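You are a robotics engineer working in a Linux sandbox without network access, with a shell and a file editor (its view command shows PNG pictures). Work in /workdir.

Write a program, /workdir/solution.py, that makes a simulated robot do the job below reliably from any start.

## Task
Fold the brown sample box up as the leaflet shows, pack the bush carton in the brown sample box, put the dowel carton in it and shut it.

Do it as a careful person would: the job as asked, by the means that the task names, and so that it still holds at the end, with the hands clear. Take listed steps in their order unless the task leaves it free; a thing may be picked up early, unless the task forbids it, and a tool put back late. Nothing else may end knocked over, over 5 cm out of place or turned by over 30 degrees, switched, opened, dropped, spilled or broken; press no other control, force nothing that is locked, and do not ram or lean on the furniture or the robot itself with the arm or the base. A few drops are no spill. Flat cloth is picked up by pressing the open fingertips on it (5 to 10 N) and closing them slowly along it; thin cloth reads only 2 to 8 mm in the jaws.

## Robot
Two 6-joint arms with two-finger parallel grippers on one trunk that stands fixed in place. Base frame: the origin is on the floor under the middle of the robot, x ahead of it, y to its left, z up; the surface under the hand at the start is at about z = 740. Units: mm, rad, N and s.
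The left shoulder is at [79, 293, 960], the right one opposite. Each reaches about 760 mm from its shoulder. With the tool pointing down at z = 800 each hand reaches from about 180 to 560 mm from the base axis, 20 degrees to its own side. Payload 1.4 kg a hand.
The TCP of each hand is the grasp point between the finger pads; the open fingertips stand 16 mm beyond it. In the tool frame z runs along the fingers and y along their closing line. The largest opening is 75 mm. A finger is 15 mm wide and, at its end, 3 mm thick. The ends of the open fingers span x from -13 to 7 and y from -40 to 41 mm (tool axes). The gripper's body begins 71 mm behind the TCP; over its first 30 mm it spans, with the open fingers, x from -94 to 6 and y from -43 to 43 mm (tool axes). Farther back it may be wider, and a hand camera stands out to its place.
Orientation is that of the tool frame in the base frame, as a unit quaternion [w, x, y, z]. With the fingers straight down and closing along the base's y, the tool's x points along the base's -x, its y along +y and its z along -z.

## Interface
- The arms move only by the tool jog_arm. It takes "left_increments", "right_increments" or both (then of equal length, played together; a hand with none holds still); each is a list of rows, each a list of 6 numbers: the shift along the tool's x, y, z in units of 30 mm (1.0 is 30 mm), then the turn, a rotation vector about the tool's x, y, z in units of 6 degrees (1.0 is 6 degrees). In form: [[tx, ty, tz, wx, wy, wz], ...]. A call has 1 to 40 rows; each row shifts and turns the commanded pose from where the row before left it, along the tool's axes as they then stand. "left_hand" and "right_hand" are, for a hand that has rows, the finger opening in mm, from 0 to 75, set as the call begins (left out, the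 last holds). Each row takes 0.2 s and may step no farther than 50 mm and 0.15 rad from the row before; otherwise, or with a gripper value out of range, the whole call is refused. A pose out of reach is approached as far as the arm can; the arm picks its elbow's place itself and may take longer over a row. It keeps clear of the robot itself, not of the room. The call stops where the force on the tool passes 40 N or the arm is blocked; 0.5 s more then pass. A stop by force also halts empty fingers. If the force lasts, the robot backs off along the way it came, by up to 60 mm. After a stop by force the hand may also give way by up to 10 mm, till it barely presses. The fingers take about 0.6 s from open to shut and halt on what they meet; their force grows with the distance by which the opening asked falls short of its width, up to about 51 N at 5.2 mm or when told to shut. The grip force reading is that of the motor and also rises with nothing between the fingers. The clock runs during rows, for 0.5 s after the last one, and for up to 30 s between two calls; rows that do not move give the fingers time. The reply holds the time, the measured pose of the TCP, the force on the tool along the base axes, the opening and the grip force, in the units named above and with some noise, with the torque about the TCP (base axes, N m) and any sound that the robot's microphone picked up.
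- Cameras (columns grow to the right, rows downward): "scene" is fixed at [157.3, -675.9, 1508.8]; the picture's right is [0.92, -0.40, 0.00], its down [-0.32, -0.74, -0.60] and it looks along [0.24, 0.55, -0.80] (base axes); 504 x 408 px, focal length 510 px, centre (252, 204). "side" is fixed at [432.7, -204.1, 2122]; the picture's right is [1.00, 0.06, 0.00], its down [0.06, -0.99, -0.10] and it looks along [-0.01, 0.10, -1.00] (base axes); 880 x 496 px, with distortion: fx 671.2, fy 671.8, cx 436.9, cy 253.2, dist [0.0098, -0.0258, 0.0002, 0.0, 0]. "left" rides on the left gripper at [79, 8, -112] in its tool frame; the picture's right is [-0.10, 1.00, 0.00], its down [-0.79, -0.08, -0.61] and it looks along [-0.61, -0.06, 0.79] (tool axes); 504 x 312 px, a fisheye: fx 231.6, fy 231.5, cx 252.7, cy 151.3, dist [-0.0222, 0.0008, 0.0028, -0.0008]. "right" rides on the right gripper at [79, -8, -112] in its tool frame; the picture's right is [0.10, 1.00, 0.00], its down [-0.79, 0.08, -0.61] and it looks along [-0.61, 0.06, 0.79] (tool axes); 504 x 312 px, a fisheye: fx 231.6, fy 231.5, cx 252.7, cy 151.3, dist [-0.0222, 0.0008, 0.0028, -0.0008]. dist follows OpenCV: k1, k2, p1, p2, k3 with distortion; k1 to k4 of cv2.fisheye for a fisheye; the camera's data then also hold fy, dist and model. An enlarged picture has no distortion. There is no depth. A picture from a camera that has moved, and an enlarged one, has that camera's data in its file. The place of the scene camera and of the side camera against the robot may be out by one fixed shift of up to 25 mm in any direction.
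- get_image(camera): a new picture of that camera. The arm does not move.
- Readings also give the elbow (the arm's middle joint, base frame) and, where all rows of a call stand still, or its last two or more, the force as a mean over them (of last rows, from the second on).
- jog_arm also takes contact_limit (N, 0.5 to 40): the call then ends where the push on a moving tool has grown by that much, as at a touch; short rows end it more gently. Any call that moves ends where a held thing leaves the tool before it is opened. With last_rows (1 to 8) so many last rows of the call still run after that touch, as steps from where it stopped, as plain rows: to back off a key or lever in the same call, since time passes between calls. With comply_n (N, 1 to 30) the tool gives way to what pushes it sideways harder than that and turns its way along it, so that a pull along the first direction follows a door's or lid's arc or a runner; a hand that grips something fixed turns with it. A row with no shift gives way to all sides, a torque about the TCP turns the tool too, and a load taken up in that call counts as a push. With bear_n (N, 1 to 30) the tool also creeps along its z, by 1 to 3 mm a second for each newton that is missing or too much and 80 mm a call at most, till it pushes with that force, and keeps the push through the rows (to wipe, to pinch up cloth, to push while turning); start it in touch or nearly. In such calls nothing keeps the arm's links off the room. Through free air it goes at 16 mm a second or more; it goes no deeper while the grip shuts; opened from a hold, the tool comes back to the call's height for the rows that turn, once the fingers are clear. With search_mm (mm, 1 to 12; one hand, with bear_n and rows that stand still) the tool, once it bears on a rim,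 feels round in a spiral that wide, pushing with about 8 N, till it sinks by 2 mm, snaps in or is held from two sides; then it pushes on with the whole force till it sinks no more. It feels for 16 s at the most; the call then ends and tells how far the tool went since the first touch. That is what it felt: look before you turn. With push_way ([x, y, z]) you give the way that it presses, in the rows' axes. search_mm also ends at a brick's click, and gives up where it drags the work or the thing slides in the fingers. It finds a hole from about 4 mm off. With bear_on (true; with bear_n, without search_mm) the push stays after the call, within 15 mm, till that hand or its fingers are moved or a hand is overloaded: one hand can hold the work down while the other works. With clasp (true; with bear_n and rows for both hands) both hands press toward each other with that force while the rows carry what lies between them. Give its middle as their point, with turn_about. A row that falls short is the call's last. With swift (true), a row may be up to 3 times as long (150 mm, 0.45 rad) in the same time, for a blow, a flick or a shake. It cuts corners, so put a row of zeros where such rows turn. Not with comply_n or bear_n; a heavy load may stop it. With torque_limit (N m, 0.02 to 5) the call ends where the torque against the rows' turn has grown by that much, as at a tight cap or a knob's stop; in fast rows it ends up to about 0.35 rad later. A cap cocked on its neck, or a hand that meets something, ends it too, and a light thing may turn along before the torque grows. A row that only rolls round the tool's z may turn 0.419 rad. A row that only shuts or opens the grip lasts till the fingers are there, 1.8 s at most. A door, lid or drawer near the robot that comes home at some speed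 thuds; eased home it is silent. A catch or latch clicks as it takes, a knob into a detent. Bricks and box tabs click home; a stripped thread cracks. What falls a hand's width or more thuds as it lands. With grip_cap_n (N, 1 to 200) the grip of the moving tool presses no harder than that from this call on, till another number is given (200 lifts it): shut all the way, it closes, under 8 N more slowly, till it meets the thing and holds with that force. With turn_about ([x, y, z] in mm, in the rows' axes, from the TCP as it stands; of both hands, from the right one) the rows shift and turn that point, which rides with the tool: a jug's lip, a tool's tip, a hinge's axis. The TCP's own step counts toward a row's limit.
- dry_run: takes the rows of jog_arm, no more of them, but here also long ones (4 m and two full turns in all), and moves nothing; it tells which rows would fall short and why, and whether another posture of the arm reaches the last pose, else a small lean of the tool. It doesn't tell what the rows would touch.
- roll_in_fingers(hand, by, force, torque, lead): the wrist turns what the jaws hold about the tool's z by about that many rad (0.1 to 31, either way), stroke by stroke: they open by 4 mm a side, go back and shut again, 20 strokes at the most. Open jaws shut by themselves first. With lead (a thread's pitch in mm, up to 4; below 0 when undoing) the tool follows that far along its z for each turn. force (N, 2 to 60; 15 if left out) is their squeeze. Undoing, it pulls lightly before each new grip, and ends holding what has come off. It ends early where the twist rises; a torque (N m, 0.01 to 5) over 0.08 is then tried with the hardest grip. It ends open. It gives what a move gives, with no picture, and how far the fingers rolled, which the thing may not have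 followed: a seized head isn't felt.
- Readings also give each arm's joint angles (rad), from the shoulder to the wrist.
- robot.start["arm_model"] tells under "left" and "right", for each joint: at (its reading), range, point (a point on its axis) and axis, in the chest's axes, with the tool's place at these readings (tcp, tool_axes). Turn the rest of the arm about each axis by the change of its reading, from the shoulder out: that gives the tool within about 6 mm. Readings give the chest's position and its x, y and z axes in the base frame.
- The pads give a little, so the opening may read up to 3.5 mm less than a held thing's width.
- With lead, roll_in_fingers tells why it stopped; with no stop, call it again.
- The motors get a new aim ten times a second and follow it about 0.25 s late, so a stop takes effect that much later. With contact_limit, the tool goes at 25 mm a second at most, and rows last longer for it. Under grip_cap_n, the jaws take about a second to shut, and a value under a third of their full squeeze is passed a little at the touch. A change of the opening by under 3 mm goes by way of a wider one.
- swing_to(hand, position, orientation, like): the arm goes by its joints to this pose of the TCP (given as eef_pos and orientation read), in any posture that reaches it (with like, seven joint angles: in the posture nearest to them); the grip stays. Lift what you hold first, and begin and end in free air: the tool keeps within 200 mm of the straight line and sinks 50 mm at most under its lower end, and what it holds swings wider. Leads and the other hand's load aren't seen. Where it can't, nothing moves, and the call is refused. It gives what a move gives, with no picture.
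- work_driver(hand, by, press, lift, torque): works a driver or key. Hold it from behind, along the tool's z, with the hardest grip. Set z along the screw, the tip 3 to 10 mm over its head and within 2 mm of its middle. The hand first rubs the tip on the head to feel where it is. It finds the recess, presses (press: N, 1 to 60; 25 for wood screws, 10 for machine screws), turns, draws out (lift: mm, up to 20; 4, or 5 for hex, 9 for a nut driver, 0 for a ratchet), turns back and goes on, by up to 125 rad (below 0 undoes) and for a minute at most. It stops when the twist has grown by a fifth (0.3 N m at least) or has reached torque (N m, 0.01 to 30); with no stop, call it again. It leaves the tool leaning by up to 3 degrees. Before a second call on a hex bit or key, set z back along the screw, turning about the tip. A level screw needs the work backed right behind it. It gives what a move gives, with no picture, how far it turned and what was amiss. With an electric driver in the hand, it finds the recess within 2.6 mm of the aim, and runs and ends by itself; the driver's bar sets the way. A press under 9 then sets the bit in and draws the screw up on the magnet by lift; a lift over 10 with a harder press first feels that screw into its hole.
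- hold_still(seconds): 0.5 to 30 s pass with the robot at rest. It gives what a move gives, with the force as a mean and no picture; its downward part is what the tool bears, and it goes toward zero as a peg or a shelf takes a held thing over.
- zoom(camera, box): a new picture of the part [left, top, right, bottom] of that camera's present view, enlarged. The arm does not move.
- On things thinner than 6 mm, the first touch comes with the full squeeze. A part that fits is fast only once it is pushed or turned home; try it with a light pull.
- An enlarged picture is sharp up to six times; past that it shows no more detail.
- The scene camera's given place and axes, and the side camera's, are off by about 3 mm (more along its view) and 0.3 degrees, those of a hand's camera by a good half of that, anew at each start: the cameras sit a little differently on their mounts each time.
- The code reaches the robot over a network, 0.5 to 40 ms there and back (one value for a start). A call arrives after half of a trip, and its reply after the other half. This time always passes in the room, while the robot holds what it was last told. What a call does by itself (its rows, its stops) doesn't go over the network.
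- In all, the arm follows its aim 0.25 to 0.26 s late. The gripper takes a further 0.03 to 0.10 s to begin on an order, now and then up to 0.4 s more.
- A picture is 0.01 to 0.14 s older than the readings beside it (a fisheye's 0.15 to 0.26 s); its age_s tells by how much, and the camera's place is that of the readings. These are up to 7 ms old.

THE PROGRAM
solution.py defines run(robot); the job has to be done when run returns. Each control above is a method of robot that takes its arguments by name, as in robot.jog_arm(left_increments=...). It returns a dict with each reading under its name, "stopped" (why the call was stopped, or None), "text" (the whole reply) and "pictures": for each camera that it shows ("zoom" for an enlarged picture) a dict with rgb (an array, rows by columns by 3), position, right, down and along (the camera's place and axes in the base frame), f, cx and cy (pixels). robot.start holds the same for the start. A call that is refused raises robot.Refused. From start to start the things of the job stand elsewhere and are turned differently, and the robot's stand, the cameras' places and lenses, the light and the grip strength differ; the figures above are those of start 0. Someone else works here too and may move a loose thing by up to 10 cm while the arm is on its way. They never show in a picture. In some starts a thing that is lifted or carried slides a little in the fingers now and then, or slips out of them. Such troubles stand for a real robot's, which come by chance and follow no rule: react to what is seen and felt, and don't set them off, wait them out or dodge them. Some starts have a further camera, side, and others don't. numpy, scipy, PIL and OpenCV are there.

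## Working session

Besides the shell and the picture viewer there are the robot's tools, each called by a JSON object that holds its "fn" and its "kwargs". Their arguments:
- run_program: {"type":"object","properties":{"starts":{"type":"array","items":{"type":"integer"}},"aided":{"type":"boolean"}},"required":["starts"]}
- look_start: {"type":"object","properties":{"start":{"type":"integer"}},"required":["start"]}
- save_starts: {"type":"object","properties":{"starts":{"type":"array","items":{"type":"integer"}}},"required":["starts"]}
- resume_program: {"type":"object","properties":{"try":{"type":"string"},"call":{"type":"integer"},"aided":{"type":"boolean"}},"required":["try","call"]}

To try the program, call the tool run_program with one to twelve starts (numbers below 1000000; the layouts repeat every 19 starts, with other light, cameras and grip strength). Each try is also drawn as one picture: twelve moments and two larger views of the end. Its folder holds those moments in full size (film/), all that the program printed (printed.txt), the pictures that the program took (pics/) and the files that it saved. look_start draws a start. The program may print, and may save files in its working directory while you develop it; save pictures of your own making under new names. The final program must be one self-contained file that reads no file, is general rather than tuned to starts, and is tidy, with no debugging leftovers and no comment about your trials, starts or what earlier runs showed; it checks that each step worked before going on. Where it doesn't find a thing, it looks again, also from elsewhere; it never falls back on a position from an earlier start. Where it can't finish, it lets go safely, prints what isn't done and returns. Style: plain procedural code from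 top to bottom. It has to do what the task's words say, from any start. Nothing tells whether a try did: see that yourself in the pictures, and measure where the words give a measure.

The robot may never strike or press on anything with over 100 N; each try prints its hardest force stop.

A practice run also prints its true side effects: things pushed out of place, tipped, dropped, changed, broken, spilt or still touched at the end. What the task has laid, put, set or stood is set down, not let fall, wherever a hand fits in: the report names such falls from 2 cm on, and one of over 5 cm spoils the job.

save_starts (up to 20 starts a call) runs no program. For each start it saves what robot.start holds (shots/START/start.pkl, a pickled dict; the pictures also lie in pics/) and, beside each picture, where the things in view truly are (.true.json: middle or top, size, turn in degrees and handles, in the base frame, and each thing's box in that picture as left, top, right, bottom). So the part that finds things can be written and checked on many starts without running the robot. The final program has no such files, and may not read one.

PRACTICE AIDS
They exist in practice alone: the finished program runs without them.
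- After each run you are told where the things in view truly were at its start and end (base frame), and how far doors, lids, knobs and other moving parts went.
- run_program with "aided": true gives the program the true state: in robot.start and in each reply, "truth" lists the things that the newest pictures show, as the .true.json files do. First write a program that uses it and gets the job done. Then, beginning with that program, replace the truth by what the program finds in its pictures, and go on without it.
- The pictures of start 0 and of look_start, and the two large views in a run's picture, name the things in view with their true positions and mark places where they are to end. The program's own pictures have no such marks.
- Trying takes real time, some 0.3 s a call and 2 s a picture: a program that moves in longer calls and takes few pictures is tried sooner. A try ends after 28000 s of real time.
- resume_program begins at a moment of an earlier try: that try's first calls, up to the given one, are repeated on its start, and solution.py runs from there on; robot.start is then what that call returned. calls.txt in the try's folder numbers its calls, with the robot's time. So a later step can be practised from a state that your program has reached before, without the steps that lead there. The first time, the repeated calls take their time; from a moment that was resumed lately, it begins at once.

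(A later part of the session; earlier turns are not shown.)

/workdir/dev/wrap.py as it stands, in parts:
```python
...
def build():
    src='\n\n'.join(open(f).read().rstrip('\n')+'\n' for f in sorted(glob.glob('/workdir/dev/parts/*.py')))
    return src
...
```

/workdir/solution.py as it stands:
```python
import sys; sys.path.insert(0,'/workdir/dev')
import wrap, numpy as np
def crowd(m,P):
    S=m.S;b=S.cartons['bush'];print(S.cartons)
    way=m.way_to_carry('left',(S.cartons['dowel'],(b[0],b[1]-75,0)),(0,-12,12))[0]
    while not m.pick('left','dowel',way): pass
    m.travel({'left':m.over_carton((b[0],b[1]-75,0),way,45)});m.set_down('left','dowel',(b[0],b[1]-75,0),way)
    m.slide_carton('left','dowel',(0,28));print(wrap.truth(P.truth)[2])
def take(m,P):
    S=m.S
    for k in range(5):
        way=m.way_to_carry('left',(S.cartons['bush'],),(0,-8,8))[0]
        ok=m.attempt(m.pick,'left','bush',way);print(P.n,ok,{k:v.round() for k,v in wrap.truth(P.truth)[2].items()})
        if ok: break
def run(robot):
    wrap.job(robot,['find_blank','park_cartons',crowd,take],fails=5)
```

```bash
cd /workdir/dev; python3 -c "import wrap;open('/workdir/solution.py','w').write(wrap.build())"; wc /workdir/solution.py; awk 'length>120' /workdir/solution.py | wc -l
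```

```text
 1662  9653 73665 /workdir/solution.py
0
```

```bash
cd /workdir; sed -n 1,420p solution.py
```

```text
"""Fold the brown sample box, pack the bush carton and the dowel carton in it, and shut it.

Lengths are in mm, forces in N, hinge and tool angles in degrees, joint angles in rad.
The box frame lies on the table under the middle of the base: +y toward the lid, +x toward the robot.
The steps are written for a lid that points to the robot's right. If it points to the left, readings
and orders are mirrored (S.side = -1), so that the hands swap their parts.
"""
import re
from itertools import accumulate, product
from types import SimpleNamespace

import cv2
import numpy as np
from scipy.optimize import least_squares
from scipy.spatial.transform import Rotation

S = SimpleNamespace()
TABLE = 740
HANDS = ('left', 'right')
OTHER = {'left': 'right', 'right': 'left'}
JOINTS = [0, 1, 3, 4, 5, 6]
STIFFNESS = np.array([80, 80, 80, 10, 10, 10.0])
TIP = (0, 0, 16)
FULL_GRIP = 200

# Spread of an arm's errors: joint zeros, place of its foot, sag, place and turn of its camera.
ARM_SPREAD = np.r_[[.015] * 3, [.045] * 3, [15] * 3, .0003, .001, .001, [.005] * 3, [1.5] * 3, [.003] * 3]

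CARTONS = {'bush': (85, 48, 17), 'dowel': (75, 46, 17)}
SIDE = np.array([(91.5, -73.8), (146.8, -73.8), (146.8, 73.8), (91.5, 73.8)])
EAR = np.array([(94.6, 73.3), (144.8, 73.3), (144.8, 112.5), (135, 133.2), (94.6, 133.2)])
WING = np.array([(87, 138.2), (93.5, 139.8), (100.5, 143.3), (109, 150), (117, 158.3), (126, 172.5),
                 (134.2, 189.5), (134.2, 249.6), (87, 268.3)])


def whole(half):
    """The outline whose half at +x is given."""
    return np.r_[half, np.array(half)[::-1] * (-1, 1)]


# The blank. name: (panel it hangs on, point on the crease, direction of the crease, outline)
PANELS = {
    'base': (None, (0, 0), (1, 0), whole([(91.5, -76.5), (91.5, 76.5)])),
    'near side': ('base', (91.5, 0), (0, -1), SIDE),
    'far side': ('base', (-91.5, 0), (0, 1), SIDE[::-1] * (-1, 1)),
    'near front ear': ('near side', (0, -73.3), (-1, 0), EAR[::-1] * (1, -1)),
    'far front ear': ('far side', (0, -73.3), (-1, 0), -EAR),
    'near back ear': ('near side', (0, 73.3), (1, 0), EAR),
    'far back ear': ('far side', (0, 73.3), (1, 0), EAR[::-1] * (-1, 1)),
    'front': ('base', (0, -76.5), (-1, 0), whole([(92.8, -132.2), (92.8, -76.5)])),
    'top': ('front', (0, -131.5), (-1, 0), whole([(88.7, -138.4), (88.7, -131.5)])),
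    'inner': ('top', (0, -138.4), (-1, 0), whole([(33, -192.1), (34.7, -195), (65.8, -195), (67.5, -192.1),
                                                  (86, -192.1), (88.6, -138.4)])),
    'back': ('base', (0, 76.5), (1, 0), whole([(91.5, 76.5), (91.5, 132.2)])),
    'lid': ('back', (0, 131.7), (1, 0), whole([(87.7, 131.7), (87.7, 275)])),
    'near wing': ('lid', (87, 0), (0, -1), WING),
    'far wing': ('lid', (-87, 0), (0, 1), WING[::-1] * (-1, 1)),
    'flap': ('lid', (0, 274.8), (1, 0), whole([(82.3, 274.8), (70.3, 321.5)])),
}


# ---------------------------------------------------------------- geometry

def pose(R=np.eye(3), p=(0, 0, 0)):
    T = np.eye(4)
    T[:3, :3], T[:3, 3] = R, p
    return T


def rot(vector):
    return cv2.Rodrigues(np.asarray(vector, float))[0]


def spin(x=0, y=0, z=0):
    return rot(np.radians([x, y, z]))


def rotvec(R):
    v = np.array([R[2, 1] - R[1, 2], R[0, 2] - R[2, 0], R[1, 0] - R[0, 1]]) / 2
    sine = np.linalg.norm(v)
    return v * np.arctan2(sine, (R[0, 0] + R[1, 1] + R[2, 2] - 1) / 2) / max(sine, 1e-12)


def inv(T):
    return pose(T[:3, :3].T, -T[:3, :3].T @ T[:3, 3])


def apply(T, points):
    return np.asarray(points, float) @ T[:3, :3].T + T[:3, 3]


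def difference(A, B):
    """Shift and turn from pose A to pose B, in the axes of A."""
    D = inv(A) @ B
    return np.r_[D[:3, 3], rotvec(D[:3, :3])]


def between(A, B, t):
    d = difference(A, B) * t
    return A @ pose(rot(d[3:]), d[:3])


def raised(T, height):
    return pose(p=(0, 0, height)) @ T


def on_table(x, y, yaw):
    return pose(spin(z=yaw), (x, y, TABLE))


def place_of(T):
    return np.array([T[0, 3], T[1, 3], np.degrees(np.arctan2(T[1, 0], T[0, 0])) % 360])


def hinge(axis, point, degrees):
    R = rot(np.radians(degrees) * np.asarray(axis))
    return pose(R, point - R @ point)


def panel_frames(angles):
    frames = {None: np.eye(4)}
    for name, (parent, point, axis, _) in PANELS.items():
        frames[name] = frames[parent]
        if angles.get(name):
            frames[name] = frames[parent] @ hinge((*axis, 0), (*point, 1.5), angles[name])
    return frames


def facing(azimuth, pitch=0, roll=0):
    """Fingers down and the camera toward this azimuth; with pitch > 0 the fingertips lead that way."""
    return spin(z=azimuth) @ spin(y=-pitch) @ spin(x=roll) @ np.diag([1, -1, -1])


def at(R, point, tip=TIP):
    """The tool pose that brings this point of the tool to that place."""
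    return pose(R, point - R @ tip)


def push(T, force=(0, 0, 0), tip=TIP):
    """A waypoint: a tool pose, and the force (base axes) to exert at a point of the tool."""
    return T, np.r_[force, np.cross(T[:3, :3] @ tip, force) / 1000]


# ---------------------------------------------------------------- the arms

def real(hand):
    return hand if S.side > 0 else OTHER[hand]


def mirrored(T):
    M = np.diag([1, S.side, 1, 1])
    return M @ T @ M


def reading(hand, name):
    return S.reply[f'{real(hand)}_{name}']


def read_pose(hand):
    R = Rotation.from_quat(np.roll(reading(hand, 'orientation'), -1)).as_matrix()
    return mirrored(pose(R, reading(hand, 'eef_pos')))


def load_arms(side):
    S.side = side
    S.arm, S.error, S.command, S.goal, S.joints, S.bias, S.settled = ({} for _ in range(7))
    for hand in HANDS:
        model = S.start['arm_model'][real(hand)]
        chest = np.array(S.start['chest position'])
        points = (np.array(model['point'])[JOINTS] + chest) * (1, side, 1)
        axes = np.array(model['axis'])[JOINTS] * (side, 1, side)
        axes /= np.linalg.norm(axes, axis=1, keepdims=True)
        twists = np.zeros((6, 4, 4))
        twists[:, :3, :3] = np.cross(np.eye(3), axes[:, None])
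        twists[:, :3, 3] = np.cross(points, axes)
        u, _, vt = np.linalg.svd(np.array(model['tool_axes']).T)
        low, high = np.array(model['range'])[JOINTS].T
        S.arm[hand] = SimpleNamespace(at=np.array(model['at'])[JOINTS], low=low, high=high, points=points,
                                      axes=axes, twists=twists, tool=mirrored(pose(u @ vt, model['tcp'] + chest)))
        S.error[hand] = np.zeros(21)
        restart(hand)


def forward(hand, q):
    """Tool pose, points on the joint axes, and the axes, by the robot's own model."""
    arm = S.arm[hand]
    d = (q - arm.at)[:, None, None]
    steps = np.eye(4) + np.sin(d) * arm.twists + (1 - np.cos(d)) * (arm.twists @ arm.twists)
    F = np.array(list(accumulate(steps, np.matmul)))
    R = F[:, :3, :3]
    return F[-1] @ arm.tool, (R @ arm.points[..., None])[..., 0] + F[:, :3, 3], (R @ arm.axes[..., None])[..., 0]


def jacobian(T, points, axes):
    return np.c_[np.cross(axes, T[:3, 3] - points), axes].T


def inverse(hand, goal, q):
    arm = S.arm[hand]
    weight = np.array([1, 1, 1, 200, 200, 200])
    for _ in range(40):
        T, points, axes = forward(hand, q)
        miss = weight * np.r_[goal[:3, 3] - T[:3, 3], rotvec(goal[:3, :3] @ T[:3, :3].T)]
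        if np.linalg.norm(miss) < 0.05:
            break
        J = weight[:, None] * jacobian(T, points, axes)
        d = np.linalg.solve(J.T @ J + 25 * np.eye(6), J.T @ miss)
        q = q + d * min(1, 0.5 / abs(d).max())
        q[[2, 4]] = np.clip(q, arm.low, arm.high)[[2, 4]]
        q[5] = (q[5] + np.pi) % (2 * np.pi) - np.pi
    return q, np.linalg.norm(miss)


def gravity(hand, q):
    """The torque that the arm's own weight puts on each joint."""
    T, points, axes = forward(hand, q)
    centres = np.r_[(points[1:5] + points[2:]) / 2, [apply(T, (-40, 0, -90))]]
    weights = np.triu(np.ones((6, 5)), -1) * (1.47, 0.98, 0.47, 0.4, 0.55) * 9.81
    lever = weights @ centres - weights.sum(1, keepdims=True) * points
    return (lever[:, 0] * axes[:, 1] - lever[:, 1] * axes[:, 0]) / 1000


def true_pose(hand, q, error=None):
    """Where the tool really is at these joint readings."""
    e = S.error[hand] if error is None else error
    return pose(p=e[6:9]) @ forward(hand, q + e[:6] + e[9:15] * gravity(hand, q))[0]


def solve(hand, goal, q):
    """Joint readings at which the tool really is at the goal, and by how much it falls short."""
    e, arm = S.error[hand], S.arm[hand]
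    q, miss = inverse(hand, pose(p=-e[6:9]) @ goal, q + e[:6])
    q = q - e[:6] - e[9:15] * gravity(hand, q - e[:6])
    return q, miss + 200 * abs(q - np.clip(q, arm.low, arm.high)).sum()


def read_joints(hand):
    return inverse(hand, read_pose(hand), np.array(reading(hand, 'joint angles'))[JOINTS])[0]


def where(hand):
    return true_pose(hand, read_joints(hand))


def restart(hand):
    """Go on from the measured pose, as the robot does after a stop."""
    S.command[hand], S.joints[hand] = read_pose(hand), read_joints(hand)
    S.goal[hand], S.bias[hand], S.settled[hand] = push(where(hand)), np.zeros(6), 0


def settle(hand):
    """The robot's commanded pose is not told, but in free air the readings scatter round it."""
    S.settled[hand] += 1
    S.command[hand] = between(S.command[hand], read_pose(hand), max(1 / S.settled[hand], 0.15))


def give(hand, q, wrench):
    """How far beyond q the soft joints must be sent so that the tool exerts this wrench."""
    return jacobian(*forward(hand, q)).T @ (wrench / (1000, 1000, 1000, 1, 1, 1)) / STIFFNESS


def trim(hand, share=1.0):
    """Add what the joints still lack to the orders that follow."""
    S.bias[hand] = S.bias[hand] + share * (S.joints[hand] - read_joints(hand))


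def pieces(A, B, step, turn):
    d = difference(A, B)
    return int(np.ceil(max(1, np.linalg.norm(d[:3]) / step, np.degrees(np.linalg.norm(d[3:])) / turn)))


def waypoints(path):
    return [w if isinstance(w, tuple) else push(w) for w in (path if isinstance(path, list) else [path])]


def refined(hand, path, step, turn):
    (A, a), rows = S.goal[hand], []
    for B, b in waypoints(path):
        n = max(pieces(A, B, step, turn), int(np.ceil(np.linalg.norm((b - a)[:3]) / 2)))
        rows += [(between(A, B, t), a + (b - a) * t) for t in np.arange(1, n + 1) / n]
        A, a = B, b
    return rows


def plan_rows(ways, slack):
    """For each row: its waypoint's number, and each hand's increments, command and joints."""
    rows, command, joints = [], dict(S.command), dict(S.joints)
    for k, goals in enumerate(zip(*ways.values())):
        aims = {}
        for hand, (T, wrench) in zip(ways, goals):
            joints[hand], miss = solve(hand, T, joints[hand])
            if miss > slack:
                raise RuntimeError(f'the {real(hand)} hand cannot reach its goal')
            q = joints[hand] + give(hand, joints[hand], wrench) + S.bias[hand]
            aims[hand] = forward(hand, np.clip(q, S.arm[hand].low + 0.01, S.arm[hand].high - 0.01))[0]
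        for left in range(max(pieces(command[hand], aims[hand], 48, 8.4) for hand in ways), 0, -1):
            row = {}
            for hand in ways:
                T = between(command[hand], aims[hand], 1 / left)
                d = difference(mirrored(command[hand]), mirrored(T))
                row[hand] = (np.r_[d[:3] / 30, np.degrees(d[3:]) / 6].tolist(), T, joints[hand])
                command[hand] = T
            rows.append((k, row))
    return rows


def play(ways, options, slack):
    """Send the rows. Where the robot stops, return the waypoint's number and the reason."""
    rows = plan_rows(ways, slack)
    for first in range(0, len(rows), 40):
        part = rows[first:first + 40]
        orders = {f'{real(hand)}_increments': [row[hand][0] for _, row in part] for hand in ways}
        S.reply = S.robot.jog_arm(**orders, **options)
        k, row = part[-1]
        for hand in ways:
            (_, S.command[hand], S.joints[hand]), S.goal[hand] = row[hand], ways[hand][k]
        if S.reply['stopped']:
            number = re.search(r'row (\d+)', S.reply['stopped'])
            return part[min(int(number[1]), len(part)) - 1 if number else -1][0], S.reply['stopped']
        if 'out of reach' in S.reply['text']:
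            return k, 'a row fell short'
    return None


def take_stop(reason):
    """After a stop both arms go on from where they are. Card that slides in the fingers stops them harmlessly."""
    bias = dict(S.bias)
    for hand in HANDS:
        restart(hand)
    if 'left the tool' not in reason:
        raise RuntimeError(reason)
    S.bias = bias


def move(paths, grip=None, cap=None, step=25, turn=7, still=0, slack=3):
    """Move each hand through its waypoints; the fingers begin to move as the call begins."""
    ways = {hand: refined(hand, path, step, turn) for hand, path in paths.items()}
    options = {f'{real(hand)}_hand': float(np.clip(w, 0, 75)) for hand, w in (grip or {}).items()}
    if cap:
        options['grip_cap_n'] = cap
    for _ in range(4):
        n = max(map(len, ways.values())) + still
        ways = {hand: way + way[-1:] * (n - len(way)) for hand, way in ways.items()}
        stop = play(ways, options, slack)
        if not stop:
            return
        ways = {hand: ways[hand][stop[0]:] if hand in ways else [S.goal[hand]] for hand in HANDS}
        still = 0
        take_stop(stop[1])
    raise RuntimeError(stop[1])


def fingers(hand, width, cap=None):
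    """Open or shut the fingers with the arms at rest."""
    orders = {f'{real(hand)}_increments': [[0] * 6], f'{real(hand)}_hand': float(np.clip(width, 0, 75))}
    S.reply = S.robot.jog_arm(**orders, **({'grip_cap_n': cap} if cap else {}))
    if S.reply['stopped']:
        goals = dict(S.goal)
        take_stop(S.reply['stopped'])
        move(goals)


def wait(seconds):
    S.reply = S.robot.hold_still(seconds=seconds)


def travel(goals, grip=None, still=0):
    """Through free air by the joints, never under the straight line's height, with the grip cap lifted."""
    paths = {}
    for hand, goal in goals.items():
        q0, z0 = S.joints[hand], S.goal[hand][0][2, 3]
        q1, miss = solve(hand, goal, solve(hand, goal, q0)[0])
        if miss > 1:
            q1 = solve(hand, goal, solve(hand, goal, S.arm[hand].at)[0])[0]
        n = int(np.ceil(abs(q1 - q0).max() / 0.12))
        poses = [(true_pose(hand, q0 + (q1 - q0) * k / n), z0 + (goal[2, 3] - z0) * k / n) for k in range(1, n)]
        paths[hand] = [raised(T, max(0, z - T[2, 3])) for T, z in poses] + [goal]
    move(paths, grip, FULL_GRIP if grip else None, step=45, turn=8.2, still=still, slack=12)
    for hand in goals:
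        settle(hand)


def homeward(hand, point):
    """The azimuth from this point to the hand's shoulder."""
    d = S.arm[hand].points[0] - point
    return np.degrees(np.arctan2(d[1], d[0]))


def span(hand, point):
    return np.linalg.norm((S.arm[hand].points[0] - point)[:2])


def leaning(hand, point, lean, twist=0):
    """Fingertips on this point, the hand leaning toward its shoulder."""
    return at(facing(homeward(hand, point), -lean) @ spin(z=-twist), point)


def spheres(hand, q):
    """Centres and radii of spheres round the gripper's body, its camera and the arm."""
    T, points, _ = forward(hand, q)
    body = [(x, y, -86, 16) for x in (-79, -56, -32, -9) for y in (-28, 0, 28)]
    body += [(-45, 0, z, 32) for z in (-125, -145, -165)] + [(84, 0, -118, 22)]
    body = np.array(body + [(x, 0, -123, 10) for x in range(0, 70, 15)], float)
    links = np.r_[np.linspace(points[4], points[3], 4), np.linspace(points[3], points[2], 9)]
    return np.r_[apply(T, body[:, :3]), links], np.r_[body[:, 3], [42] * 4, [34] * 9]


def margin(hand, path, alone=False):
    """About how many mm there are to spare on these waypoints: to joint limits, robot, table and other hand."""
    arm, q, spare = S.arm[hand], S.joints[hand], []
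    others, their_radii = spheres(OTHER[hand], S.joints[OTHER[hand]])
    for T, wrench in waypoints(path):
        q, miss = solve(hand, T, solve(hand, T, q)[0])
        if miss > 1:
            return -100 - miss
        sent = q + give(hand, q, wrench)
        centres, radii = spheres(hand, sent)
        beside_trunk = abs(centres[:, 2] - 830) < 40 + radii
        spare += [200 * min(*(np.minimum(q, sent) - arm.low), *(arm.high - np.maximum(q, sent))) - 10,
                  np.min((centres[:, 0] - radii)[beside_trunk], initial=999) - 190]
```

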